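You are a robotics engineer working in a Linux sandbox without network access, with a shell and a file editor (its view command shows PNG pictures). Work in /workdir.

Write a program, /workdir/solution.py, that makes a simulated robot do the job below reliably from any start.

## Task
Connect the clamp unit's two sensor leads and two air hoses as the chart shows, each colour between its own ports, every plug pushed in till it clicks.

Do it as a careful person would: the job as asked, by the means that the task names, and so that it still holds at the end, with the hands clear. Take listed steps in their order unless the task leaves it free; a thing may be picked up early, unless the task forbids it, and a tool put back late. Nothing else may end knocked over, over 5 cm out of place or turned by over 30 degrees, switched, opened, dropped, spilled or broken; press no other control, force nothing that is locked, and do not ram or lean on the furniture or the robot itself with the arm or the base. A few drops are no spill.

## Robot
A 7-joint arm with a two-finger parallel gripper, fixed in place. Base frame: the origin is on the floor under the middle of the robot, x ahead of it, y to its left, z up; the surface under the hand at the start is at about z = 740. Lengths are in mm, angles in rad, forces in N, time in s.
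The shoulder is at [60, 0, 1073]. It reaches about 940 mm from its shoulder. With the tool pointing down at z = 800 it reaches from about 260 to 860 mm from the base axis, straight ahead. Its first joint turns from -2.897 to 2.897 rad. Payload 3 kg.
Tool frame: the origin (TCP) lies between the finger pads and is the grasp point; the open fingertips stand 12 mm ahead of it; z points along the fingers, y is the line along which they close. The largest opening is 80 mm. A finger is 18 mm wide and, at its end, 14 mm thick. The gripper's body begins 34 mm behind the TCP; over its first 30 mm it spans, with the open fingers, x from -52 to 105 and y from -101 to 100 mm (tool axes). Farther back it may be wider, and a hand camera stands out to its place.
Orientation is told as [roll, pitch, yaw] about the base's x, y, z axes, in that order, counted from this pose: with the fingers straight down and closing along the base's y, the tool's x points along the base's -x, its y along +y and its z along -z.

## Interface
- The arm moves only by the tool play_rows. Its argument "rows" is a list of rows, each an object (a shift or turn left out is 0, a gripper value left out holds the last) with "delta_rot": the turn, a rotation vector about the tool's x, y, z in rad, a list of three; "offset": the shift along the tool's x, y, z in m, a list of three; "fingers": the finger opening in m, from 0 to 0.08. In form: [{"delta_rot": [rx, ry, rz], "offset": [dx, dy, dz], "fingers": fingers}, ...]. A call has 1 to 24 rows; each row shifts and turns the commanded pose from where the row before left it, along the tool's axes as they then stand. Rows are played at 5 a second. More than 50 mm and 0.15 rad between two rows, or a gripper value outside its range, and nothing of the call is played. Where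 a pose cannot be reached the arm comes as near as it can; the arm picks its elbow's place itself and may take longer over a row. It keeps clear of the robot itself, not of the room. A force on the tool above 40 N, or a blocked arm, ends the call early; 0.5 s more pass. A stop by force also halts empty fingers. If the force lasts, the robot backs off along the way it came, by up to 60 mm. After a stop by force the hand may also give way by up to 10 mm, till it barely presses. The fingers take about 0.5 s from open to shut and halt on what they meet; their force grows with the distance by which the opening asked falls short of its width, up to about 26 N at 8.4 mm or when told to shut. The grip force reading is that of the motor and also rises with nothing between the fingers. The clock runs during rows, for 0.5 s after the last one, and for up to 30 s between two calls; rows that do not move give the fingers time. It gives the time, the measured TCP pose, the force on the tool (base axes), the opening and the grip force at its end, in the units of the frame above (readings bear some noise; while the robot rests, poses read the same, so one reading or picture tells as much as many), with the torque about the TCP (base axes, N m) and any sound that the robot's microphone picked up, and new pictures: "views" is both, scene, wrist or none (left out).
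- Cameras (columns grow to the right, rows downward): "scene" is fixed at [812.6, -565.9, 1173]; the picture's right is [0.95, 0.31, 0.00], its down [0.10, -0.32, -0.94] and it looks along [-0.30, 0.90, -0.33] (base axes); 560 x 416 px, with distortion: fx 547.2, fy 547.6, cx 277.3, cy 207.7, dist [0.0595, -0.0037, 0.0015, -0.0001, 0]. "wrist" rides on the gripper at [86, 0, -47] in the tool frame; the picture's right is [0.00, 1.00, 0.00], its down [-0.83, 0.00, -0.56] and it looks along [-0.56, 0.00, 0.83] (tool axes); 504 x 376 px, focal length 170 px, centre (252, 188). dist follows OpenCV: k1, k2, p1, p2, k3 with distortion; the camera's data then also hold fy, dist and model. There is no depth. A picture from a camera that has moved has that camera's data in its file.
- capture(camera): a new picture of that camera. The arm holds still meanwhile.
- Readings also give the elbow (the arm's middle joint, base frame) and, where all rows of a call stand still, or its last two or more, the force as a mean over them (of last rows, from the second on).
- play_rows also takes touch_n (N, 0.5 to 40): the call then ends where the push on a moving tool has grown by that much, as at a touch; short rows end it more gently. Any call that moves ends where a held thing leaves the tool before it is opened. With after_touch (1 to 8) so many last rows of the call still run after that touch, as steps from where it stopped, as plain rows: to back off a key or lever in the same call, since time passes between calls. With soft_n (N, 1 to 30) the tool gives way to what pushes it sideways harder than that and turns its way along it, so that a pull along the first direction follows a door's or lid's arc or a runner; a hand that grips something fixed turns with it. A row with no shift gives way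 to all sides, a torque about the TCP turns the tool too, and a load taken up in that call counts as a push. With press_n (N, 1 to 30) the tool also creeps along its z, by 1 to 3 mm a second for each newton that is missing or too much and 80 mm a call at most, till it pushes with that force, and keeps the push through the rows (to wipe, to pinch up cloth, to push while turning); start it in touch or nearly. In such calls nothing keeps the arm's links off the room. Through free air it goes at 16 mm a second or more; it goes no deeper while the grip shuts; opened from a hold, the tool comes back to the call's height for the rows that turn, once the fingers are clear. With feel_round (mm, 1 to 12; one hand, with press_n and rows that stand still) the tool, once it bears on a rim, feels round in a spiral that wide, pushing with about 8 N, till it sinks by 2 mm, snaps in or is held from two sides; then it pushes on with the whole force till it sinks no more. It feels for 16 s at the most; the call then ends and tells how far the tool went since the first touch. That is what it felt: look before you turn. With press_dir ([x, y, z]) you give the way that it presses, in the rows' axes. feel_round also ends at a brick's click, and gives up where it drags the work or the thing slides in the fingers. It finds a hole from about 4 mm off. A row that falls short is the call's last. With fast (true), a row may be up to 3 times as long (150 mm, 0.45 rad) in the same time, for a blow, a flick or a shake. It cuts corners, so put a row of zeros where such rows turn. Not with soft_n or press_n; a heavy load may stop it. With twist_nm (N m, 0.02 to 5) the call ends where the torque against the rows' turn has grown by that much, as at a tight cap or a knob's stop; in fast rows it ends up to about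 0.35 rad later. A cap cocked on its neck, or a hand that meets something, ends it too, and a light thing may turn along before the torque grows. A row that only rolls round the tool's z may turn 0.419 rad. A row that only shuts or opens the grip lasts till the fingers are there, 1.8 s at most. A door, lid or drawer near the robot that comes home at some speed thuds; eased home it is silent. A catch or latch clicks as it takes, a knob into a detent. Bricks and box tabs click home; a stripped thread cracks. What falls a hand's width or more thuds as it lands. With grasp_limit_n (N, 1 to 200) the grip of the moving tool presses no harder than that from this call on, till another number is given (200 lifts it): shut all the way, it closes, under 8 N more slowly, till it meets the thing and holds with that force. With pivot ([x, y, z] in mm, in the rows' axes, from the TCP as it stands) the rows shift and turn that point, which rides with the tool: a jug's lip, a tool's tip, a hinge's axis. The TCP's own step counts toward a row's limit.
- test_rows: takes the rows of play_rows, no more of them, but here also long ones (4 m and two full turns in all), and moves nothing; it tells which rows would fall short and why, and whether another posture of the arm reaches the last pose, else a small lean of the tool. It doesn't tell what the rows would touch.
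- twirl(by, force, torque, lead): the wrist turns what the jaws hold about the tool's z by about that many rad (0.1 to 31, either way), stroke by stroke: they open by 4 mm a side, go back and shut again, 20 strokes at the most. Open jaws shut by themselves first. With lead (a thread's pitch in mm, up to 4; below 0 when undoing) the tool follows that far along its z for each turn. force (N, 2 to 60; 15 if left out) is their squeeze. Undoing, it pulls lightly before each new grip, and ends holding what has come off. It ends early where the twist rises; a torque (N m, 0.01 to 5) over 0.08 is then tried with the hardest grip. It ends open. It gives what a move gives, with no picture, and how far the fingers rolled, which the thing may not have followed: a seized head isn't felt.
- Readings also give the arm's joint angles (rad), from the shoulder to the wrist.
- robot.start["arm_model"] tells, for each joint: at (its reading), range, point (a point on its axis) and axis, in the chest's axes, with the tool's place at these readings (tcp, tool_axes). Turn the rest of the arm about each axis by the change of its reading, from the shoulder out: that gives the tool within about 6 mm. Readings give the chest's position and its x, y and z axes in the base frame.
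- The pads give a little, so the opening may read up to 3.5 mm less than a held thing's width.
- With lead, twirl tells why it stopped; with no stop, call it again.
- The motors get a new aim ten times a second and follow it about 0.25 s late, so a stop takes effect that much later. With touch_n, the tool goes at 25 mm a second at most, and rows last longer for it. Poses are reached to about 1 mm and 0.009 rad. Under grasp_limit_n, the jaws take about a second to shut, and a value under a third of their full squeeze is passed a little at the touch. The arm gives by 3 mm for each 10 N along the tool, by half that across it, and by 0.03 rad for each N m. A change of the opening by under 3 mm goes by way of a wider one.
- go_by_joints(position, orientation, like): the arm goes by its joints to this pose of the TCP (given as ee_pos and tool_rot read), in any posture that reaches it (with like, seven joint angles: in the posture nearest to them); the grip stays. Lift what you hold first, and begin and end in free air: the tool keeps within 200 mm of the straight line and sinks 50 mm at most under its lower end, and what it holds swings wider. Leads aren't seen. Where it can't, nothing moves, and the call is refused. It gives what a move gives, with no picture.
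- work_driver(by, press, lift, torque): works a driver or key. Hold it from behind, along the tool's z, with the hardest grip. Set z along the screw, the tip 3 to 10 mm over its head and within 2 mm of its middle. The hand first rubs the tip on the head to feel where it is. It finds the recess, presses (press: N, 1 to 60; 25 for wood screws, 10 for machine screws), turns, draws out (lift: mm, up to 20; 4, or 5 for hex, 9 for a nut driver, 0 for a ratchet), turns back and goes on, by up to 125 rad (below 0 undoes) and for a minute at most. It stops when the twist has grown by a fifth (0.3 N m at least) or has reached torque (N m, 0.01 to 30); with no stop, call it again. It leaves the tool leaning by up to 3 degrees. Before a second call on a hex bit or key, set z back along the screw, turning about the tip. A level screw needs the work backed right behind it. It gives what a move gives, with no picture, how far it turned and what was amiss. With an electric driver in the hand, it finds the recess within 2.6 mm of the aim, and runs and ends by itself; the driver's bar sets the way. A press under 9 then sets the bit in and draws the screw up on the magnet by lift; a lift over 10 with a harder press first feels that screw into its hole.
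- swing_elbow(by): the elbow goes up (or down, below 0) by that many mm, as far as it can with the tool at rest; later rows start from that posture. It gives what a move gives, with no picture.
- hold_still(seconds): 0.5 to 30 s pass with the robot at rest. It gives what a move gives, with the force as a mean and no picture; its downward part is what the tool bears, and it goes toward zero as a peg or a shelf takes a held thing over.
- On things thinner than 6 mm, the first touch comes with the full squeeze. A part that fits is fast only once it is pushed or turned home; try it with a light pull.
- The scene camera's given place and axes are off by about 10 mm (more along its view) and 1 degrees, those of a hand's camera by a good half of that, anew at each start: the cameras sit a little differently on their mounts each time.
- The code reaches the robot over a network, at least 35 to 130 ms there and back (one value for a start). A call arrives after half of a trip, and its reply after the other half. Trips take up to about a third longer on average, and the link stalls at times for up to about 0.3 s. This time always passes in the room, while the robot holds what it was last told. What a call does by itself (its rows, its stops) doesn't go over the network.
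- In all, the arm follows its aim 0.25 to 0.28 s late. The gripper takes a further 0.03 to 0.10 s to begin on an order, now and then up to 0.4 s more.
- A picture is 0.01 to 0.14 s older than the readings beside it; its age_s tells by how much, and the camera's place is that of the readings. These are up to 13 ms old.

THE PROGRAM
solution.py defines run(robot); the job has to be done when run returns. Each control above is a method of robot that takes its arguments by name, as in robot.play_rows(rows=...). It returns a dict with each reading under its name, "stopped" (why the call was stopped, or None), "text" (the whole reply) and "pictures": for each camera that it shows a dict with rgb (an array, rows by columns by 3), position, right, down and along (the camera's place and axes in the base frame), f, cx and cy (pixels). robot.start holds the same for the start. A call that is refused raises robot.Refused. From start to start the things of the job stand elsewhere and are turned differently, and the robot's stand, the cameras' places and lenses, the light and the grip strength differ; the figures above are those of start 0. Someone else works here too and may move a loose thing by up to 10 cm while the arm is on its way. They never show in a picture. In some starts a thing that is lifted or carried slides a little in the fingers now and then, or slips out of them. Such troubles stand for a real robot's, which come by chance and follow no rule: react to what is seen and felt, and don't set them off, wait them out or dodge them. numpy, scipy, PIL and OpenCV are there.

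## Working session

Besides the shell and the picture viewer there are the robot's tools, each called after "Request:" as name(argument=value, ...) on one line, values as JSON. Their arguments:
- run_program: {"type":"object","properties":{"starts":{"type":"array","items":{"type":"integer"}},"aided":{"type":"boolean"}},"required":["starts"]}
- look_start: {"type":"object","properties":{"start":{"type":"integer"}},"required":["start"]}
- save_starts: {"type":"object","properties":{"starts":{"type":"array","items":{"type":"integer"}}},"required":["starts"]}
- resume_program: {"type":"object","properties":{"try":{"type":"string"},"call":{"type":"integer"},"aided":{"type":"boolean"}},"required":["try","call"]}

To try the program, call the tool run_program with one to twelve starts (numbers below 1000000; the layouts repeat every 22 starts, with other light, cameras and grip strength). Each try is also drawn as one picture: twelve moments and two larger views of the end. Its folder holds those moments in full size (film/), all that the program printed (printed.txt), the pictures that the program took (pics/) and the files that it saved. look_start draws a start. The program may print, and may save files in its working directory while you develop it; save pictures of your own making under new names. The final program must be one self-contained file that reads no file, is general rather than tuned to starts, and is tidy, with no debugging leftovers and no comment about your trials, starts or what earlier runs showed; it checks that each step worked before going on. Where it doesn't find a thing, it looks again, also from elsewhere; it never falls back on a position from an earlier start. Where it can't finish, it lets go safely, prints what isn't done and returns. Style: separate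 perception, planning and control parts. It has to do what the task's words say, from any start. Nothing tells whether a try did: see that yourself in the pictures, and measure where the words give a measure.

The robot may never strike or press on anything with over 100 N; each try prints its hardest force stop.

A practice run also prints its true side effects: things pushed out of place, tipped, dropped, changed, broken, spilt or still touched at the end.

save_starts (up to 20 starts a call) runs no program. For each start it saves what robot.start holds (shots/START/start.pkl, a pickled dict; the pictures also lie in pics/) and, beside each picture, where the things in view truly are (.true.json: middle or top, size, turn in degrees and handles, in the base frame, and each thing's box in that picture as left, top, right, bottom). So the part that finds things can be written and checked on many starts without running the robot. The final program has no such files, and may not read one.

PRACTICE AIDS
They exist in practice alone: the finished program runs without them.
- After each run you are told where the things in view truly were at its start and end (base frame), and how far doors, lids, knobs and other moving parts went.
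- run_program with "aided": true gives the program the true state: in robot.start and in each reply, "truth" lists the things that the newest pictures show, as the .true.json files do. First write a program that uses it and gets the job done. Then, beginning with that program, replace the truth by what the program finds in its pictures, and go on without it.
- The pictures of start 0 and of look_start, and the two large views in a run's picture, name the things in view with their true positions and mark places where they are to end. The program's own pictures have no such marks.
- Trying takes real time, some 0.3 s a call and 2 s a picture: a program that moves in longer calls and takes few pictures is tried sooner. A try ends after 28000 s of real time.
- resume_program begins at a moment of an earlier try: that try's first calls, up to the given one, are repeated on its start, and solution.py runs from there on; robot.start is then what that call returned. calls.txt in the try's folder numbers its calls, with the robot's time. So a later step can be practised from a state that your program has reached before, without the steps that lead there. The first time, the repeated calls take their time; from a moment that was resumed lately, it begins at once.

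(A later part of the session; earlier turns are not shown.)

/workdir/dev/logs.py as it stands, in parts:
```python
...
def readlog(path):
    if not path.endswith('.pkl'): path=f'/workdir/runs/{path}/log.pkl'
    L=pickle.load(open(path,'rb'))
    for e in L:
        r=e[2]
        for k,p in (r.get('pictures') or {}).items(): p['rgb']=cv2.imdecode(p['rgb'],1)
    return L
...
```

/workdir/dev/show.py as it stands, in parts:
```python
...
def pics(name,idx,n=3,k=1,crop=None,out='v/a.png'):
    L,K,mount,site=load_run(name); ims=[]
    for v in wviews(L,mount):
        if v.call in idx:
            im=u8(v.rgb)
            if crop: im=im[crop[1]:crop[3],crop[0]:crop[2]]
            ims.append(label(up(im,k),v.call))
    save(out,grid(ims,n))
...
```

Request:
run_program(starts=[2,17,15,3,10,16,18,1], aided=true)

```text
start 2: the program ran to its end; ended at 1758 s after 561 calls; force stops 0; side effects: none; picture: runs/018_start2/film.png
truly, at the start (base frame, mm): yellow sensor lead middle [172.0, 462.0, 744.0]; yellow sensor plug middle [221.0, 563.0, 747.0], turned -35.0 degrees; yellow sensor plug middle [249.0, 537.0, 747.0], turned -35.0 degrees; green sensor lead middle [227.0, 433.0, 744.0]; green sensor plug middle [316.0, 499.0, 747.0], turned -65.0 degrees; green sensor plug middle [334.0, 454.0, 747.0], turned -68.0 degrees; blue air hose middle [484.0, 82.0, 743.0]; blue air plug middle [584.0, 132.0, 747.0], turned -76.0 degrees; blue air plug middle [596.0, 84.0, 747.0], turned -76.0 degrees; red air hose middle [703.0, -112.0, 743.0]; red air plug middle [752.0, -11.0, 747.0], turned -39.0 degrees; red air plug middle [791.0, -43.0, 747.0], turned -39.0 degrees
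truly, at the end (base frame, mm): yellow sensor lead middle [367.0, 310.0, 807.0]; yellow sensor plug middle [481.0, 326.0, 792.0], turned 135.0 degrees; yellow sensor plug middle [384.0, 423.0, 792.0], turned -45.0 degrees; green sensor lead middle [353.0, 309.0, 764.0]; green sensor plug middle [408.0, 399.0, 792.0], turned -44.0 degrees; green sensor plug middle [439.0, 368.0, 791.0], turned -45.0 degrees; blue air hose middle [508.0, 157.0, 768.0]; blue air plug middle [533.0, 276.0, 792.0], turned -45.0 degrees; blue air plug middle [628.0, 181.0, 792.0], turned -45.0 degrees; red air hose middle [497.0, 163.0, 769.0]; red air plug middle [558.0, 252.0, 792.0], turned -45.0 degrees; red air plug middle [587.0, 223.0, 792.0], turned -45.0 degrees; wiring chart middle [740.0, 416.0, 873.0], turned -39.0 degrees
Setback: stress: dropped
Setback: the arm stopped in row 3: the force on the tool changed by as much as was asked
Setback: the plug is not alone between the fingers
Setback: stress: dropped
Setback: stress: dropped
Setback: the plug did not click into hub 3
Setback: the plug sits badly in the fingers
Setback: the cable was missed
Setback: the cable cannot be pinched where it lies
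Setback: the fingers came down on something
All eight plugs have clicked into their ports.

start 17: the program ran to its end; ended at 695 s after 219 calls; force stops 0; side effects: none; picture: runs/018_start17/film.png
truly, at the start (base frame, mm): yellow sensor lead middle [264.0, 559.0, 745.0]; yellow sensor plug middle [272.0, 669.0, 747.0], turned -17.0 degrees; yellow sensor plug middle [320.0, 655.0, 747.0], turned -17.0 degrees; green sensor lead middle [268.0, 567.0, 744.0]; green sensor plug middle [370.0, 606.0, 747.0], turned -83.0 degrees; green sensor plug middle [379.0, 557.0, 747.0], turned -82.0 degrees; blue air hose middle [551.0, 26.0, 743.0]; blue air plug middle [632.0, 104.0, 747.0], turned -59.0 degrees; blue air plug middle [658.0, 61.0, 747.0], turned -59.0 degrees; red air hose middle [846.0, -11.0, 743.0]; red air plug middle [836.0, 101.0, 747.0], turned -8.0 degrees; red air plug middle [886.0, 94.0, 747.0], turned -8.0 degrees
truly, at the end (base frame, mm): yellow sensor lead middle [366.0, 298.0, 789.0]; yellow sensor plug middle [481.0, 326.0, 793.0], turned 133.0 degrees; yellow sensor plug middle [384.0, 423.0, 792.0], turned 136.0 degrees; green sensor lead middle [351.0, 309.0, 769.0]; green sensor plug middle [408.0, 399.0, 793.0], turned -43.0 degrees; green sensor plug middle [439.0, 368.0, 792.0], turned -45.0 degrees; blue air hose middle [511.0, 155.0, 768.0]; blue air plug middle [533.0, 276.0, 792.0], turned -45.0 degrees; blue air plug middle [628.0, 181.0, 792.0], turned -45.0 degrees; red air hose middle [497.0, 163.0, 768.0]; red air plug middle [558.0, 252.0, 792.0], turned -45.0 degrees; red air plug middle [587.0, 223.0, 792.0], turned -45.0 degrees; wiring chart middle [718.0, 419.0, 873.0], turned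 -51.0 degrees
Setback: stress: dropped
Setback: stress: dropped
All eight plugs have clicked into their ports.

start 15: the program ran to its end; ended at 683 s after 232 calls; force stops 0; side effects: none; picture: runs/018_start15/film.png
truly, at the start (base frame, mm): yellow sensor lead middle [226.0, 464.0, 743.0]; yellow sensor plug middle [293.0, 554.0, 747.0], turned -50.0 degrees; yellow sensor plug middle [325.0, 511.0, 747.0], turned -46.0 degrees; green sensor lead middle [316.0, 485.0, 744.0]; green sensor plug middle [381.0, 572.0, 747.0], turned -51.0 degrees; green sensor plug middle [415.0, 537.0, 747.0], turned -49.0 degrees; blue air hose middle [553.0, 126.0, 743.0]; blue air plug middle [647.0, 188.0, 747.0], turned -69.0 degrees; blue air plug middle [664.0, 141.0, 747.0], turned -70.0 degrees; red air hose middle [742.0, -7.0, 743.0]; red air plug middle [783.0, 97.0, 747.0], turned -35.0 degrees; red air plug middle [824.0, 69.0, 747.0], turned -35.0 degrees
truly, at the end (base frame, mm): yellow sensor lead middle [391.0, 345.0, 768.0]; yellow sensor plug middle [419.0, 459.0, 792.0], turned -45.0 degrees; yellow sensor plug middle [517.0, 361.0, 792.0], turned -45.0 degrees; green sensor lead middle [391.0, 348.0, 771.0]; green sensor plug middle [474.0, 404.0, 792.0], turned -139.0 degrees; green sensor plug middle [443.0, 435.0, 792.0], turned -45.0 degrees; blue air hose middle [544.0, 192.0, 764.0]; blue air plug middle [568.0, 312.0, 792.0], turned -46.0 degrees; blue air plug middle [663.0, 217.0, 791.0], turned -45.0 degrees; red air hose middle [533.0, 198.0, 769.0]; red air plug middle [593.0, 287.0, 792.0], turned -45.0 degrees; red air plug middle [622.0, 258.0, 792.0], turned -45.0 degrees; wiring chart middle [683.0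, 516.0, 873.0], turned -38.0 degrees
Setback: stress: dropped
Setback: stress: dropped
Setback: stress: dropped
All eight plugs have clicked into their ports.

start 3: the program ran to its end; ended at 775 s after 221 calls; force stops 0; side effects: none; picture: runs/018_start3/film.png
truly, at the start (base frame, mm): yellow sensor lead middle [143.0, 674.0, 744.0]; yellow sensor plug middle [226.0, 750.0, 747.0], turned -64.0 degrees; yellow sensor plug middle [255.0, 689.0, 747.0], turned -66.0 degrees; green sensor lead middle [226.0, 694.0, 743.0]; green sensor plug middle [323.0, 746.0, 747.0], turned -73.0 degrees; green sensor plug middle [336.0, 698.0, 747.0], turned -75.0 degrees; blue air hose middle [660.0, 229.0, 743.0]; blue air plug middle [742.0, 307.0, 747.0], turned -59.0 degrees; blue air plug middle [767.0, 264.0, 747.0], turned -59.0 degrees; red air hose middle [712.0, 32.0, 743.0]; red air plug middle [748.0, 138.0, 747.0], turned -32.0 degrees; red air plug middle [790.0, 111.0, 747.0], turned -32.0 degrees
truly, at the end (base frame, mm): yellow sensor lead middle [358.0, 450.0, 767.0]; yellow sensor plug middle [384.0, 565.0, 792.0], turned -109.0 degrees; yellow sensor plug middle [481.0, 467.0, 792.0], turned -45.0 degrees; green sensor lead middle [357.0, 453.0, 769.0]; green sensor plug middle [439.0, 510.0, 792.0], turned -159.0 degrees; green sensor plug middle [408.0, 541.0, 792.0], turned -44.0 degrees; blue air hose middle [510.0, 298.0, 766.0]; blue air plug middle [534.0, 417.0, 792.0], turned -45.0 degrees; blue air plug middle [628.0, 323.0, 792.0], turned -45.0 degrees; red air hose middle [497.0, 304.0, 768.0]; red air plug middle [558.0, 393.0, 792.0], turned -45.0 degrees; red air plug middle [587.0, 364.0, 792.0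], turned -45.0 degrees; wiring chart middle [782.0, 599.0, 873.0], turned -52.0 degrees
Setback: stress: dropped
Setback: stress: dropped
Setback: stress: dropped
All eight plugs have clicked into their ports.

start 10: the program ran to its end; ended at 621 s after 192 calls; force stops 0; side effects: none; picture: runs/018_start10/film.png
truly, at the start (base frame, mm): yellow sensor lead middle [180.0, 625.0, 744.0]; yellow sensor plug middle [234.0, 713.0, 747.0], turned -52.0 degrees; yellow sensor plug middle [274.0, 691.0, 747.0], turned -45.0 degrees; green sensor lead middle [230.0, 655.0, 743.0]; green sensor plug middle [314.0, 732.0, 747.0], turned -61.0 degrees; green sensor plug middle [333.0, 685.0, 747.0], turned -56.0 degrees; blue air hose middle [624.0, 80.0, 743.0]; blue air plug middle [632.0, 192.0, 747.0], turned -17.0 degrees; blue air plug middle [680.0, 177.0, 747.0], turned -17.0 degrees; red air hose middle [754.0, 208.0, 743.0]; red air plug middle [828.0, 293.0, 747.0], turned -56.0 degrees; red air plug middle [856.0, 252.0, 747.0], turned -56.0 degrees
truly, at the end (base frame, mm): yellow sensor lead middle [370.0, 446.0, 772.0]; yellow sensor plug middle [481.0, 467.0, 792.0], turned -128.0 degrees; yellow sensor plug middle [383.0, 565.0, 792.0], turned -46.0 degrees; green sensor lead middle [350.0, 453.0, 768.0]; green sensor plug middle [408.0, 541.0, 792.0], turned -45.0 degrees; green sensor plug middle [439.0, 510.0, 792.0], turned -45.0 degrees; blue air hose middle [508.0, 299.0, 768.0]; blue air plug middle [533.0, 418.0, 792.0], turned -46.0 degrees; blue air plug middle [628.0, 323.0, 792.0], turned -45.0 degrees; red air hose middle [504.0, 299.0, 769.0]; red air plug middle [557.0, 394.0, 792.0], turned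 -45.0 degrees; red air plug middle [587.0, 364.0, 792.0], turned -45.0 degrees; wiring chart middle [607.0, 734.0, 873.0], turned -61.0 degrees
All eight plugs have clicked into their ports.

start 16: the program ran to its end; ended at 875 s after 281 calls; force stops 0; side effects: none; picture: runs/018_start16/film.png
truly, at the start (base frame, mm): yellow sensor lead middle [161.0, 676.0, 743.0]; yellow sensor plug middle [249.0, 743.0, 747.0], turned -66.0 degrees; yellow sensor plug middle [270.0, 697.0, 747.0], turned -66.0 degrees; green sensor lead middle [273.0, 453.0, 743.0]; green sensor plug middle [293.0, 561.0, 747.0], turned -24.0 degrees; green sensor plug middle [339.0, 541.0, 747.0], turned -24.0 degrees; blue air hose middle [742.0, 220.0, 746.0]; blue air plug middle [792.0, 320.0, 747.0], turned -41.0 degrees; blue air plug middle [831.0, 289.0, 747.0], turned -43.0 degrees; red air hose middle [776.0, 223.0, 744.0]; red air plug middle [880.0, 264.0, 747.0], turned -82.0 degrees; red air plug middle [889.0, 213.0, 747.0], turned -81.0 degrees
truly, at the end (base frame, mm): yellow sensor lead middle [363.0, 446.0, 772.0]; yellow sensor plug middle [384.0, 565.0, 792.0], turned -45.0 degrees; yellow sensor plug middle [481.0, 467.0, 792.0], turned -45.0 degrees; green sensor lead middle [351.0, 450.0, 767.0]; green sensor plug middle [408.0, 541.0, 792.0], turned -45.0 degrees; green sensor plug middle [439.0, 510.0, 792.0], turned -45.0 degrees; blue air hose middle [510.0, 299.0, 765.0]; blue air plug middle [533.0, 418.0, 792.0], turned -45.0 degrees; blue air plug middle [628.0, 323.0, 792.0], turned -45.0 degrees; red air hose middle [496.0, 309.0, 775.0]; red air plug middle [558.0, 394.0, 792.0], turned 135.0 degrees; red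 air plug middle [587.0, 364.0, 792.0], turned -75.0 degrees; wiring chart middle [721.0, 609.0, 873.0], turned -29.0 degrees
Setback: stress: dropped
Setback: stress: dropped
Setback: stress: dropped
All eight plugs have clicked into their ports.

start 18: the program ran to its end; ended at 1105 s after 381 calls; force stops 0; side effects: none; picture: runs/018_start18/film.png
truly, at the start (base frame, mm): yellow sensor lead middle [234.0, 683.0, 743.0]; yellow sensor plug middle [324.0, 747.0, 747.0], turned -68.0 degrees; yellow sensor plug middle [343.0, 700.0, 747.0], turned -68.0 degrees; green sensor lead middle [261.0, 490.0, 743.0]; green sensor plug middle [317.0, 585.0, 747.0], turned -43.0 degrees; green sensor plug middle [353.0, 551.0, 747.0], turned -43.0 degrees; blue air hose middle [801.0, 190.0, 743.0]; blue air plug middle [829.0, 299.0, 747.0], turned -27.0 degrees; blue air plug middle [873.0, 276.0, 747.0], turned -27.0 degrees; red air hose middle [750.0, 111.0, 744.0]; red air plug middle [847.0, 168.0, 747.0], turned -73.0 degrees; red air plug middle [861.0, 120.0, 747.0], turned -73.0 degrees
truly, at the end (base frame, mm): yellow sensor lead middle [399.0, 409.0, 770.0]; yellow sensor plug middle [418.0, 529.0, 793.0], turned -44.0 degrees; yellow sensor plug middle [517.0, 432.0, 792.0], turned -45.0 degrees; green sensor lead middle [372.0, 453.0, 771.0]; green sensor plug middle [443.0, 505.0, 792.0], turned -45.0 degrees; green sensor plug middle [474.0, 474.0, 792.0], turned -45.0 degrees; blue air hose middle [541.0, 265.0, 767.0]; blue air plug middle [569.0, 382.0, 792.0], turned -45.0 degrees; blue air plug middle [663.0, 288.0, 792.0], turned -45.0 degrees; red air hose middle [534.0, 269.0, 777.0]; red air plug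 middle [623.0, 329.0, 792.0], turned 135.0 degrees; red air plug middle [593.0, 358.0, 792.0], turned -45.0 degrees; wiring chart middle [735.0, 583.0, 873.0], turned -44.0 degrees
Setback: stress: dropped
Setback: stress: dropped
Setback: the arm stopped in row 10: the force on the tool changed by as much as was asked
Setback: the plug is not alone between the fingers
Setback: the cable is not where it was
Setback: stress: dropped
All eight plugs have clicked into their ports.

start 1: the program ran to its end; ended at 2233 s after 698 calls; force stops 0; side effects: cu yellow lead a on the floor; cu yellow lead b on the floor; picture: runs/018_start1/film.png
truly, at the start (base frame, mm): yellow sensor lead middle [130.0, 620.0, 743.0]; yellow sensor plug middle [210.0, 697.0, 747.0], turned -59.0 degrees; yellow sensor plug middle [236.0, 653.0, 747.0], turned -59.0 degrees; green sensor lead middle [180.0, 428.0, 743.0]; green sensor plug middle [268.0, 495.0, 747.0], turned -66.0 degrees; green sensor plug middle [289.0, 449.0, 747.0], turned -66.0 degrees; blue air hose middle [613.0, -12.0, 744.0]; blue air plug middle [618.0, 100.0, 747.0], turned -14.0 degrees; blue air plug middle [665.0, 89.0, 747.0], turned -17.0 degrees; red air hose middle [662.0, 0.0, 743.0]; red air plug middle [750.0, 70.0, 747.0], turned -65.0 degrees; red air plug middle [771.0, 24.0, 747.0], turned -63.0 degrees; wiring chart middle [694.0, 468.0, 873.0], turned -63.0 degrees
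truly, at the end (base frame, mm): yellow sensor lead middle [157.0, 171.0, 48.0]; yellow sensor plug middle [104.0, 252.0, 18.0], turned -27.0 degrees; yellow sensor plug middle [154.0, 266.0, 7.0], turned 31.0 degrees; green sensor lead middle [318.0, 343.0, 764.0]; green sensor plug middle [372.0, 434.0, 791.0], turned -44.0 degrees; green sensor plug middle [403.0, 404.0, 791.0], turned -45.0 degrees; blue air hose middle [473.0, 206.0, 773.0]; blue air plug middle [593.0, 217.0, 792.0], turned -45.0 degrees; blue air plug middle [498.0, 312.0, 792.0], turned -99.0 degrees; red air hose middle [468.0, 193.0, 776.0]; red air plug middle [552.0, 258.0, 792.0], turned 135.0 degrees; red air plug middle [522.0, 288.0, 792.0], turned -45.0 degrees; wiring chart middle [694.0, 468.0, 873.0], turned -63.0 degrees
Setback: stress: dropped
Setback: stress: dropped
Setback: stress: dropped
Setback: the arm stopped in row 3: the force on the tool changed by as much as was asked
Setback: the arm stopped in row 2: the force on the tool changed by as much as was asked
Setback: the arm stopped in row 2: the force on the tool changed by as much as was asked
Setback: the plug is not where it was
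Setback: the plug is not alone between the fingers
Setback: the arm stopped in row 5: the force on the tool changed by as much as was asked
Setback: the plug is not where it was
Setback: the arm stopped in row 3: the force on the tool changed by as much as was asked
Setback: the plug is not where it was
Setback: the arm stopped in row 5: the force on the tool changed by as much as was asked
Setback: the arm stopped in row 3: the force on the tool changed by as much as was asked
Setback: the arm stopped in row 3: the force on the tool changed by as much as was asked
Setback: the plug is not where it was
Setback: the arm stopped in row 5: the force on the tool changed by as much as was asked
Setback: the arm stopped in row 6: the force on the tool changed by as much as was asked
Setback: the arm stopped in row 2: the force on the tool changed by as much as was asked
Setback: the plug is not alone between the fingers
Setback: no way was found to a plug of the yellow lead
Setback: no way was found to a plug of the yellow lead
Setback: no way was found to a plug of the yellow lead
Not done: yellow to sensor 1, yellow to hub 3
```

```bash
cd /workdir; cat runs/018_start1/notes.txt | grep -v " seat \| pull \| close \|chosen\| cable shift" | sed 's/covered=. //; s/landing=None //; s/colour=//; s/the force on the tool changed by as much as was asked/FORCE/' | cut -c1-140 | head -120
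```

```text
10 calibration lock=0.73 misfit=0.11 count=7 unit=[358.4,468.8,792.0]
11 chart score=0.98 read=True
14 ends green at=(-34,-62,-22d) (-82,-44,-20d) step=Grasp cost=0.00 port=hub 1
14 ends yellow at=(-217,45,-15d) (-265,57,-14d) step=Grasp cost=30.45 landing=[250.0,-135.0] port=sensor 1
21 grip width=13.50
23 hold quality=0.91 moved=[-2.3,0.2,1.3] tip=-0.74 width=13.50
25 push clicked=True miss=[-0.0,-0.9,0.3]
30 ends green at=(-77,-42,31d) step=Drag cost=38.68 port=
30 ends yellow at=(-215,46,-23d) (-264,59,-17d) step=Grasp cost=41.91 landing=[250.0,-135.0] port=sensor 1
37 pinch short=0.10 width=1.70 pitch=0.00 at=(-46,-91,26d) to=(-69,-124,1d)
42 ends green at=(-93,-77,47d) step=Grasp cost=27.90 port=sensor 2
42 ends yellow at=(-216,46,-18d) (-265,59,-12d) step=Grasp cost=42.18 landing=[250.0,-135.0] port=sensor 1
49 grip width=13.70
51 hold quality=0.91 moved=[-1.0,0.2,0.4] tip=-1.38 width=13.70
53 push clicked=True miss=[0.0,-0.3,-0.3]
59 ends yellow at=(-217,45,-15d) (-265,57,-13d) step=Grasp cost=0.00 port=hub 3
66 grip width=13.40
69 stress drop at=[64.3,-135.3,32.7] heard=['None', 'None']
69 trouble text=stress: dropped
74 ends yellow at=(-152,-63,35d) (79,-114,-50d) step=Grasp cost=34.71 port=hub 3
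81 grip width=13.40
84 stress drop at=[82.7,-103.7,32.3] heard=['None', 'None']
84 trouble text=stress: dropped
93 ends yellow at=(106,-111,-56d) (-152,-64,37d) step=Drag cost=74.36 port=
100 pinch short=0.60 width=2.70 pitch=0.00 at=(-5,-199,-32d) to=(-126,-207,-48d)
106 ends yellow at=(8,-152,-68d) (-149,-34,-6d) step=Grasp cost=34.64 port=hub 3
113 grip width=13.70
115 hold quality=0.92 moved=[-0.7,0.5,0.4] tip=0.76 width=13.70
117 push clicked=True miss=[-0.3,0.5,0.8]
122 ends yellow at=(-96,-63,53d) step=Grasp cost=13.50 port=sensor 1
129 grip width=13.40
132 stress drop at=[-52.1,-58.5,31.3] heard=['None', 'None']
132 trouble text=stress: dropped
140 ends yellow at=(-46,-47,45d) step=Drag cost=236.55 port=
147 pinch short=0.81 width=2.60 pitch=0.00 at=(120,-127,-20d) to=(167,-145,-18d)
148 trouble text=the arm stopped in row 3: FORCE
156 ends yellow at=(-44,-47,45d) step=Drag cost=244.65 port=
163 pinch short=0.78 width=2.60 pitch=0.00 at=(134,-87,-7d) to=(183,-96,-6d)
164 trouble text=the arm stopped in row 2: FORCE
173 ends yellow at=(-44,-48,42d) step=Drag cost=279.94 port=
180 pinch short=-0.13 width=2.30 pitch=0.00 at=(128,-117,146d) to=(174,-135,146d)
181 trouble text=the arm stopped in row 2: FORCE
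191 ends yellow at=(-44,-48,44d) step=Drag cost=280.36 port=
200 pinch short=3.32 width=2.50 pitch=0.00 at=(26,-137,-152d) to=(287,-129,-104d)
212 ends yellow at=(170,-93,80d) step=Drag cost=213.50 port=
219 pinch short=-1.34 width=2.30 pitch=0.00 at=(263,-133,138d) to=(244,-179,111d)
226 ends yellow at=(-69,-119,-143d) step=Grasp cost=0.00 port=sensor 1
229 trouble text=the plug is not where it was
240 grip width=1.80
240 trouble text=the plug is not alone between the fingers
251 ends yellow at=(79,-103,-135d) (-59,15,38d) step=Drag cost=209.19 port=
259 pinch short=-0.30 width=2.00 pitch=0.00 at=(25,-205,-170d) to=(405,-194,-117d)
265 ends red at=(606,-26,-20d) (559,-8,-21d) step=Grasp cost=46.44 landing=[400.0,-160.0] port=valve B
265 ends blue at=(446,-79,31d) (487,-55,27d) step=Grasp cost=39.63 landing=[130.0,-160.0] port=cylinder 2
272 grip width=13.50
276 hold quality=0.92 moved=[-0.4,0.3,0.3] tip=-0.14 width=13.40
278 push clicked=True miss=[-0.1,0.3,0.3]
284 ends red at=(605,-26,-20d) (558,-10,-17d) step=Grasp cost=52.02 landing=[490.0,-110.0] port=valve B
284 ends blue at=(181,-168,92d) step=Grasp cost=0.00 port=valve A
291 grip width=13.10
293 hold quality=0.88 moved=[1.0,0.3,-0.0] tip=-0.07 width=13.10
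295 push clicked=True miss=[-0.0,0.6,0.3]
301 ends red at=(605,-26,-18d) (558,-9,-15d) step=Grasp cost=49.56 landing=[490.0,-110.0] port=valve B
308 grip width=13.30
311 hold quality=0.92 moved=[0.8,0.3,0.1] tip=-0.35 width=13.20
313 push clicked=True miss=[0.0,0.0,-0.2]
319 ends red at=(457,-61,-61d) step=Grasp cost=13.50 port=cylinder 1
326 grip width=14.90
328 hold quality=0.83 moved=[7.3,0.2,-2.1] tip=7.12 width=14.90
330 push clicked=False miss=[-0.4,1.6,-1.4]
331 feel clicked=True miss=[0.3,6.7,-4.0]
339 ends yellow at=(468,-202,-30d) step=Grasp cost=0.00 port=sensor 1
346 grip width=14.70
349 hold quality=0.87 moved=[-0.8,0.9,1.1] tip=2.77 width=14.60
351 push clicked=True miss=[-0.3,1.6,0.5]
370 ends yellow at= step=Drag cost=223.06 port=
378 pinch short=-0.09 width=2.20 pitch=0.00 at=(25,-205,-164d) to=(75,-203,140d)
379 trouble text=the arm stopped in row 5: FORCE
390 ends yellow at=(-82,-67,-176d) step=Grasp cost=13.50 port=hub 3
393 trouble text=the plug is not where it was
412 ends yellow at= step=Drag cost=219.62 port=
420 pinch short=0.70 width=2.60 pitch=0.00 at=(15,-173,-170d) to=(-35,-172,-140d)
421 trouble text=the arm stopped in row 3: FORCE
433 ends yellow at=(-92,-63,175d) step=Grasp cost=31.75 port=hub 3
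436 trouble text=the plug is not where it was
455 ends yellow at= step=Drag cost=240.50 port=
463 pinch short=0.48 width=2.80 pitch=0.00 at=(14,-216,-168d) to=(104,-214,106d)
464 trouble text=the arm stopped in row 5: FORCE
483 ends yellow at= step=Drag cost=271.42 port=
491 pinch short=-0.07 width=2.80 pitch=0.00 at=(6,-131,177d) to=(-44,-129,-161d)
492 trouble text=the arm stopped in row 3: FORCE
511 ends yellow at= step=Drag cost=180.97 port=
519 pinch short=-0.35 width=2.20 pitch=0.00 at=(0,-158,-175d) to=(-90,-156,-132d)
520 trouble text=the arm stopped in row 3: FORCE
532 ends yellow at=(-101,-55,162d) step=Grasp cost=25.00 port=hub 3
535 trouble text=the plug is not where it was
554 ends yellow at= step=Drag cost=213.95 port=
562 pinch short=-0.13 width=2.60 pitch=0.00 at=(0,-195,-170d) to=(90,-192,120d)
563 trouble text=the arm stopped in row 5: FORCE
582 ends yellow at= step=Drag cost=283.38 port=
590 pinch short=-0.56 width=2.90 pitch=0.00 at=(13,-218,-171d) to=(103,-215,101d)
591 trouble text=the arm stopped in row 6: FORCE
606 ends yellow at=(-87,-63,171d) step=Drag cost=210.68 port=
614 pinch short=0.77 width=2.00 pitch=0.00 at=(0,-75,-177d) to=(-50,-73,175d)
615 trouble text=the arm stopped in row 2: FORCE
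630 ends yellow at=(-85,-69,-178d) step=Drag cost=235.78 port=
637 pinch short=-0.80 width=2.40 pitch=0.00 at=(3,-111,7d) to=(52,-119,13d)
649 grip width=0.00
649 trouble text=the plug is not alone between the fingers
664 ends yellow at= step=NoneType cost=None port=
664 trouble text=no way was found to a plug of the yellow lead
679 ends yellow at= step=NoneType cost=None port=
679 trouble text=no way was found to a plug of the yellow lead
694 ends yellow at= step=NoneType cost=None port=
694 trouble text=no way was found to a plug of the yellow lead
698 end real=1781.24 cpu=243.96 sim=2233.10
```

```bash
cd /workdir/dev && python3 - <<'EOF'
from show import *
L=readlog('018_start1')
print([i for i,l in enumerate(L) if l[2].get('pictures')][:90])
EOF
python3 show.py p 018_start1 "[122,136,140,152,187,208,223,247,339]" 3 1; python3 show.py c 018_start1 146 149 | cut -c1-170;  python3 show.py c 018_start1 200 203 | cut -c1-170; python3 show.py c 018_start1 219 222 | cut -c1-170
```

```text
[0, 1, 3, 4, 5, 6, 7, 8, 9, 10, 11, 13, 14, 16, 23, 30, 32, 42, 44, 51, 58, 59, 61, 73, 74, 76, 88, 89, 90, 91, 92, 93, 95, 105, 106, 108, 115, 122, 124, 136, 137, 138, 139, 140, 142, 152, 153, 154, 155, 156, 158, 168, 169, 170, 171, 172, 173, 175, 186, 187, 188, 189, 190, 191, 194, 206, 207, 208, 209, 210, 211, 212, 214, 224, 225, 226, 229, 234, 244, 245, 246, 248, 249, 250, 251, 254, 265, 267, 276, 283]
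146 ['descend', 'pinch'] {'touch_n': 4} 5 [ 119.6 -126.2  -22.8] F [0.4 0.1 0.5] 23.8  
147 ['set_fingers', 'pinch'] {} 4 [ 119.6 -126.2  -22.8] F [-0.6  0.1 -0.8] 2.6  
148 ['drag', 'advance'] {'touch_n': 6} 7 [ 127.2 -128.3   30.4] F [-0.1  4.6 -0.8] 2.6  stopped in row 3: the force on the tool changed by as much a
149 ['set_fingers', 'let_go'] {} 4 [ 127.5 -129.7   30.4] F [-0.9 -0.1 -0.5] 19.5  
200 ['set_fingers', 'pinch'] {} 4 [  26.1 -136.2  -35. ] F [0.4 2.  1.4] 2.5  
201 ['drag', 'advance'] {'touch_n': 6} 24 [ 169.1 -131.9   98.8] F [-0.7  0.6 -0.3] 2.3  
202 ['drag', 'advance'] {'touch_n': 6} 19 [ 288.1 -129.1  -22.6] F [-0.6 -0.7  0.9] 2.2  
203 ['drag', 'advance'] {'touch_n': 3} 5 [ 285.8 -127.9  -34. ] F [-0.4  0.3  0.2] 2.2  
219 ['set_fingers', 'pinch'] {} 4 [ 262.9 -132.6    0.4] F [-0.1 -0.4  0. ] 2.3  
220 ['drag', 'advance'] {'touch_n': 6} 6 [ 244.6 -178.6  -22. ] F [0.5 0.6 0.6] 2.3  
221 ['drag', 'advance'] {'touch_n': 3} 5 [ 243.8 -178.8  -34.7] F [ 0.4 -0.6  0.2] 2.3  
222 ['set_fingers', 'drag'] {} 4 [ 243.8 -178.8  -34.6] F [-0.1  0.4  0.2] 24.4  
```

```bash
cd /workdir/dev && python3 show.py p 018_start1 "[122,136,139,186,206,224,226,245,370]" 3 1; python3 show.py c 018_start1 226 244 | cut -c1-170
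```

```text
226 ['look_from', 'find_leads'] {} 18 [481.8 -89.6 170.3] F [0.1 0.1 0.2] 24.4  
227 ['hover', 'take'] {} 24 [  76.9 -106.1   78.1] F [-0.8  0.8  0. ] 24.5  
228 ['hover', 'take'] {} 9 [ -72.1 -115.4   45.2] F [-1.1 -0.5  0.7] 24.4  
229 ['hover', 'take'] {'touch_n': 6} 4 [ -72.3 -115.4   -8.4] F [-0.4  0.1 -1. ] 24.4  
230 ['set_fingers', 'let_go'] {} 4 [ -72.3 -115.4   -8.3] F [0.3 0.3 0.4] 28.2  
231 ['let_go', '_stress_run'] {} 2 [ -71.3 -114.7   21.8] F [ 0.1 -0.6 -0.1] 28.2  
232 ['set_fingers', 'let_go'] {} 4 [ -71.4 -114.7   21.6] F [ 0.1 -0.1 -0.6] 21.9  
233 ['inspect', 'step'] {} 24 [ 42.2 -68.3  83.4] F [ 0.8 -1.2 -0.1] 24.2  
234 ['inspect', 'step'] {} 12 [ 84.5 -11.   98.1] F [ 0.8 -0.2 -0.1] 24.2  
235 ['push_again', 'step'] {} 9 [136.1 -20.5  44.7] F [-0.   0.8  0.8] 19.5  
236 ['descend', 'come_down_on'] {'touch_n': 6} 1 [138.5 -20.   40.7] F [ 0.4 -0.8  0.7] 19.5  
237 ['descend', 'come_down_on'] {'touch_n': 4} 8 [137.8 -19.9  17.5] F [-0.1 -0.2  0.1] 19.5  
238 ['descend', 'come_down_on'] {'touch_n': 4} 6 [137.9 -20.   11.9] F [-0.8 -0.7  0.2] 19.5  
239 ['descend', 'come_down_on'] {'touch_n': 4} 6 [138.3 -20.4   4.7] F [ 0.5 -1.5  0.6] 19.5  
240 ['set_fingers', 'grip'] {} 4 [138.5 -20.5   4.5] F [-0.3  0.4 -0.2] 1.8  
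241 ['set_fingers', 'let_go'] {} 4 [138.5 -20.5   4.5] F [-0.4  0.5  0.7] 20.0  
242 ['let_go', '_stress_run'] {} 2 [140.4 -19.9  34.9] F [-0.9  0.2 -0.7] 20.0  
243 ['set_fingers', 'let_go'] {} 4 [140.2 -19.9  34.9] F [ 0.1  0.8 -0.2] 23.8  
244 ['look_from', 'find_leads'] {} 19 [-73.7 -82.4 142.3] F [0.1 0.8 0. ] 23.8  
```

View /workdir/v/a.png

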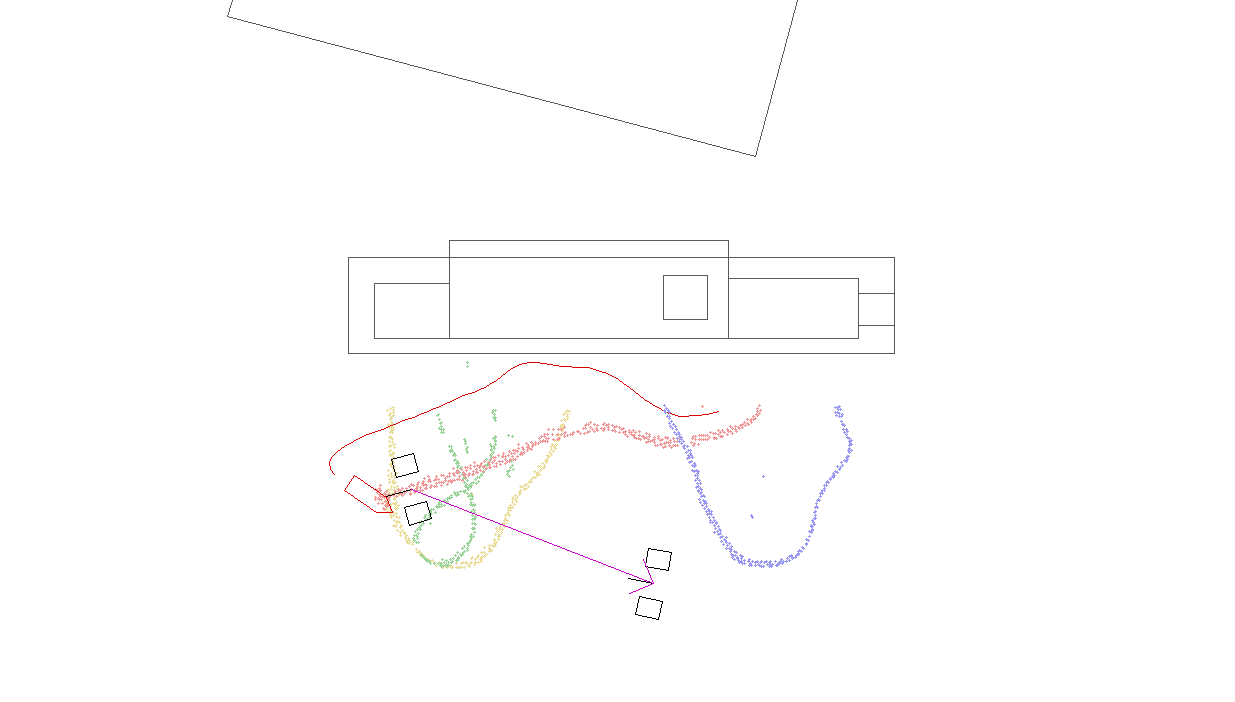

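```bash
cd /workdir && ls -la v/a.png dev/v/a.png 2>&1; grep -n "def save" -A6 dev/tools.py; cd dev; python3 -c "
from show import *
pics('018_start1',[122,136,139,186,206,224,226,245,370],3,1,None,'v/b.png')"; ls -la ../v/b.png
```

```text
-rw-r--r-- 1 agent agent 2109511 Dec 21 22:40 dev/v/a.png
-rw-r--r-- 1 agent agent   25618 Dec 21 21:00 v/a.png
27:def save(name,im): cv2.imwrite(name,np.ascontiguousarray(im[:,:,::-1]))
28-def up(im,k): return cv2.resize(im,None,fx=k,fy=k,interpolation=cv2.INTER_CUBIC)
29-def grid(ims,n):
30-    h=max(i.shape[0] for i in ims); w=max(i.shape[1] for i in ims)
31-    ims=[np.pad(i,((0,h-i.shape[0]),(0,w-i.shape[1]),(0,0))) for i in ims]
32-    while len(ims)%n: ims.append(ims[0]*0)
33-    return np.vstack([np.hstack(ims[i:i+n]) for i in range(0,len(ims),n)])
-rw-r--r-- 1 agent agent 1162490 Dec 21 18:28 ../v/b.png
```

```bash
cd /workdir && ls -ld dev/v dev/* | head -8; cp dev/v/b.png v/c.png && sed -i "s#^def save(name,im): cv2.imwrite(name,#def save(name,im): cv2.imwrite(name if name.startswith('/') else '/workdir/'+name,#" dev/tools.py && sed -n 27p dev/tools.py
```

```text
-rw-r--r-- 1 agent agent  4083 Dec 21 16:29 dev/ba0.py
-rw-r--r-- 1 agent agent   661 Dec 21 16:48 dev/cache_006_start0.pkl
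-rw-r--r-- 1 agent agent   661 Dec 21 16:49 dev/cache_006_start16.pkl
-rw-r--r-- 1 agent agent   661 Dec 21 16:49 dev/cache_006_start3.pkl
-rw-r--r-- 1 agent agent   661 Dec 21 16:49 dev/cache_006_start9.pkl
-rw-r--r-- 1 agent agent  2973 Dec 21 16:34 dev/coarse.py
-rw-r--r-- 1 agent agent  2135 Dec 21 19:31 dev/dbg.py
-rw-r--r-- 1 agent agent   309 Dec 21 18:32 dev/ed.py
def save(name,im): cv2.imwrite(name if name.startswith('/') else '/workdir/'+name,np.ascontiguousarray(im[:,:,::-1]))
```

View /workdir/v/c.png

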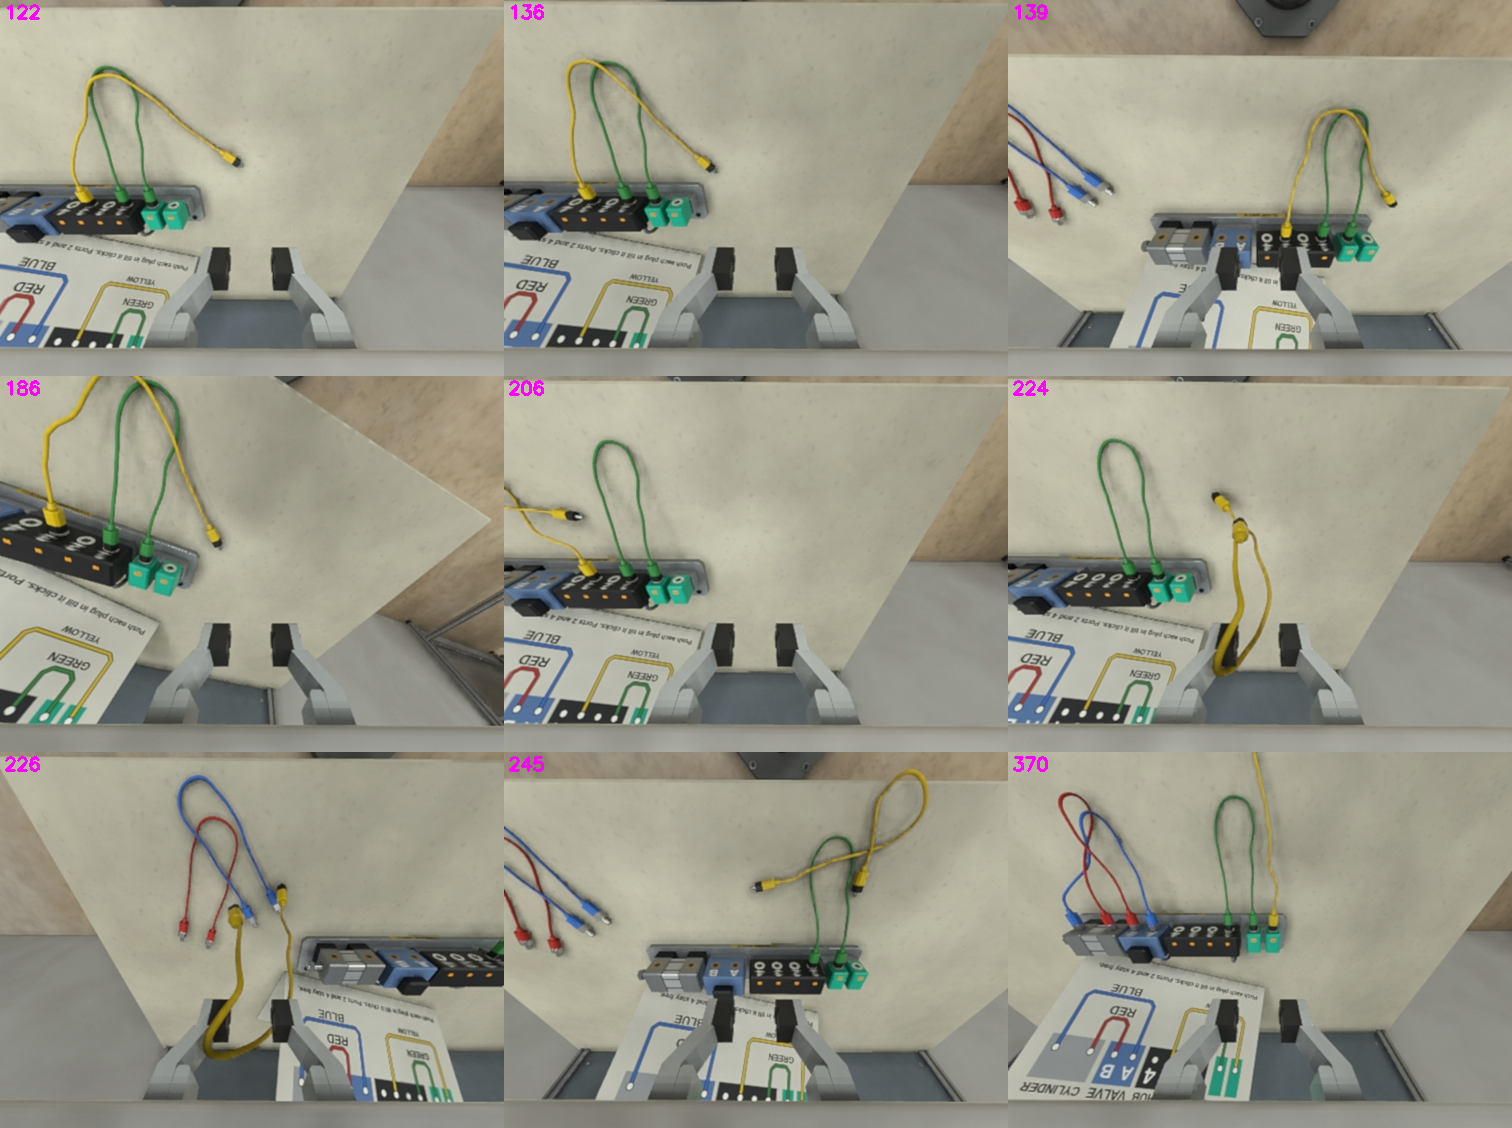

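```bash
cd /workdir && for s in 2 18; do echo == $s; awk '/stress/{f=1} f' runs/018_start$s/notes.txt | grep -v " seat \| pull \| close \|chosen\| cable shift\|ends colour=red\|ends colour=blue\|clicked=True" | sed 's/covered=. //; s/landing=None //; s/colour=//; s/the force on the tool changed by as much as was asked/FORCE/; s/heard=.*//; s/short=[-0-9.]* //; s/quality=//' | cut -c1-120 | head -$((s==2?62:30)); done
```

```text
== 2
43 stress drop at=[141.4,-58.9,32.6] 
43 trouble text=stress: dropped
48 ends green at=(-58,-27,-28d) (-104,-5,-34d) step=Grasp cost=60.89 landing=[-170.0,-135.0] port=hub 1
48 ends yellow at=(123,-42,-39d) step=Drag cost=75.49 port=
55 pinch width=2.30 pitch=0.00 at=(46,-145,7d) to=(86,-200,-8d)
56 trouble text=the arm stopped in row 3: FORCE
65 ends green at=(-60,-27,-17d) (-102,-6,-40d) step=Grasp cost=54.68 landing=[-170.0,-135.0] port=hub 1
65 ends yellow at=(126,-53,-57d) step=Drag cost=160.72 port=
73 pinch width=2.50 pitch=0.00 at=(5,-140,160d) to=(-84,-137,139d)
79 ends green at=(-57,-25,-32d) (-103,-4,-34d) step=Grasp cost=55.59 landing=[280.0,-135.0] port=sensor 2
79 ends yellow at=(52,-67,-70d) step=Drag cost=47.99 port=
86 pinch width=2.50 pitch=0.00 at=(-36,-99,-67d) to=(-0,-214,-11d)
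91 ends green at=(-58,-26,-33d) (-104,-4,-33d) step=Grasp cost=49.29 landing=[280.0,-135.0] port=sensor 2
91 ends yellow at=(4,-83,-12d) step=Grasp cost=36.56 port=hub 3
98 grip width=2.30
98 trouble text=the plug is not alone between the fingers
102 ends green at=(-58,-26,-33d) (-103,-4,-32d) step=Grasp cost=47.87 landing=[280.0,-135.0] port=sensor 2
102 ends yellow at=(-6,-67,0d) step=Drag cost=38.16 port=
110 pinch width=2.60 pitch=0.00 at=(-5,-110,-0d) to=(-6,-175,-1d)
115 ends green at=(-57,-26,-32d) (-103,-4,-34d) step=Grasp cost=45.86 landing=[280.0,-135.0] port=sensor 2
115 ends yellow at=(-33,-99,33d) step=Grasp cost=31.75 port=hub 3
122 grip width=13.40
125 stress drop at=[32.4,-83.6,31.4] 
125 trouble text=stress: dropped
133 ends green at=(-58,-26,-32d) (-103,-4,-34d) step=Grasp cost=45.86 landing=[280.0,-135.0] port=sensor 2
133 ends yellow at=(23,-77,-168d) step=Drag cost=140.27 port=
140 pinch width=2.20 pitch=0.00 at=(70,-117,65d) to=(-69,-142,-45d)
146 ends green at=(-58,-26,-33d) (-104,-4,-33d) step=Grasp cost=53.22 landing=[220.0,-135.0] port=sensor 2
153 grip width=13.40
157 hold 0.92 moved=[-0.9,0.3,1.0] tip=-2.04 width=13.40
164 ends green at=(172,-140,-64d) step=Grasp cost=0.00 port=hub 1
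171 grip width=13.40
173 hold 0.91 moved=[-1.7,0.3,-2.9] tip=3.00 width=13.30
187 grip width=13.40
190 stress drop at=[343.2,-84.4,31.8] 
190 trouble text=stress: dropped
202 pinch width=2.20 pitch=0.00 at=(321,-105,-31d) to=(333,-144,-7d)
214 pinch width=2.20 pitch=0.00 at=(332,-143,-9d) to=(332,-183,-8d)
226 grip width=12.90
228 hold 0.93 moved=[0.5,0.2,-0.3] tip=3.30 width=12.80
242 grip width=13.30
244 hold 0.94 moved=[1.3,0.2,0.2] tip=3.99 width=13.20
259 grip width=12.80
261 hold 0.92 moved=[1.0,0.2,0.5] tip=0.62 width=12.80
276 grip width=13.00
278 hold 0.92 moved=[0.6,0.3,0.3] tip=-0.16 width=13.10
287 ends yellow at=(35,-91,-88d) step=Drag cost=60.75 port=
295 pinch width=2.30 pitch=0.00 at=(-47,-98,-87d) to=(-83,-207,-34d)
304 ends yellow at=(-1,-150,-114d) step=Drag cost=61.97 port=
311 pinch width=2.70 pitch=0.00 at=(-82,-117,72d) to=(-81,-204,132d)
320 ends yellow at=(-44,-146,-142d) step=Grasp cost=6.75 port=hub 3
328 grip width=13.70
331 hold 0.88 moved=[-1.9,0.2,1.6] tip=-6.05 width=13.60
333 push clicked=False miss=[-0.3,-3.3,0.3]
334 feel clicked=False miss=[-0.1,-3.6,1.4]
336 hold 0.88 moved=[0.0,0.3,-0.1] tip=-0.68 width=13.60
338 push clicked=False miss=[0.0,-3.5,-0.0]
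339 feel clicked=False miss=[-0.7,-3.2,0.2]
341 hold 0.89 moved=[-0.5,0.3,0.1] tip=0.01 width=13.60
343 push clicked=False miss=[-0.1,-9.6,-0.5]
344 feel clicked=False miss=[-0.2,-3.9,3.4]
346 hold 0.89 moved=[0.4,0.3,-0.1] tip=0.79 width=13.60
== 18
24 stress drop at=[67.7,-65.3,31.6] 
24 trouble text=stress: dropped
29 ends green at=(75,-48,-30d) (-109,-46,29d) step=Drag cost=34.72 port=
29 ends yellow at=(-173,54,-23d) (-220,74,-21d) step=Grasp cost=43.44 landing=[250.0,-135.0] port=sensor 1
36 pinch width=2.50 pitch=0.00 at=(55,-86,-25d) to=(66,-124,1d)
42 ends green at=(72,-79,-32d) (-109,-46,28d) step=Grasp cost=31.75 port=hub 1
42 ends yellow at=(-173,54,-23d) (-219,74,-21d) step=Grasp cost=43.44 landing=[250.0,-135.0] port=sensor 1
49 grip width=13.80
51 hold 0.93 moved=[-0.4,0.4,-0.1] tip=-0.30 width=13.80
58 ends green at=(-109,-45,37d) step=Drag cost=41.08 port=
58 ends yellow at=(-172,56,-23d) (-219,76,-22d) step=Grasp cost=41.06 landing=[250.0,-135.0] port=sensor 1
65 pinch width=2.60 pitch=0.00 at=(-67,-99,38d) to=(-104,-152,-5d)
70 ends green at=(-121,-111,55d) step=Grasp cost=0.00 port=sensor 2
70 ends yellow at=(-218,76,-23d) (-173,56,-23d) step=Grasp cost=42.95 landing=[250.0,-135.0] port=sensor 1
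77 grip width=13.40
79 hold 0.92 moved=[-1.8,0.3,0.1] tip=-0.79 width=13.40
87 ends yellow at=(-174,54,-24d) (-220,74,-22d) step=Grasp cost=0.00 port=hub 3
94 grip width=13.60
96 hold 0.91 moved=[-1.4,0.2,0.6] tip=0.75 width=13.50
103 ends yellow at=(-88,-84,58d) step=Grasp cost=0.00 port=sensor 1
110 grip width=13.50
113 stress drop at=[-20.9,-59.2,32.3] 
113 trouble text=stress: dropped
121 ends yellow at=(18,-29,14d) step=Drag cost=293.29 port=
128 pinch width=2.70 pitch=-0.24 at=(36,-102,12d) to=(233,-136,72d)
129 trouble text=the arm stopped in row 10: FORCE
139 grip width=0.00
139 trouble text=the plug is not alone between the fingers
148 ends green at=(151,-120,-114d) step=Drag cost=133.32 port=
148 ends yellow at=(56,-62,5d) step=Drag cost=208.51 port=
```

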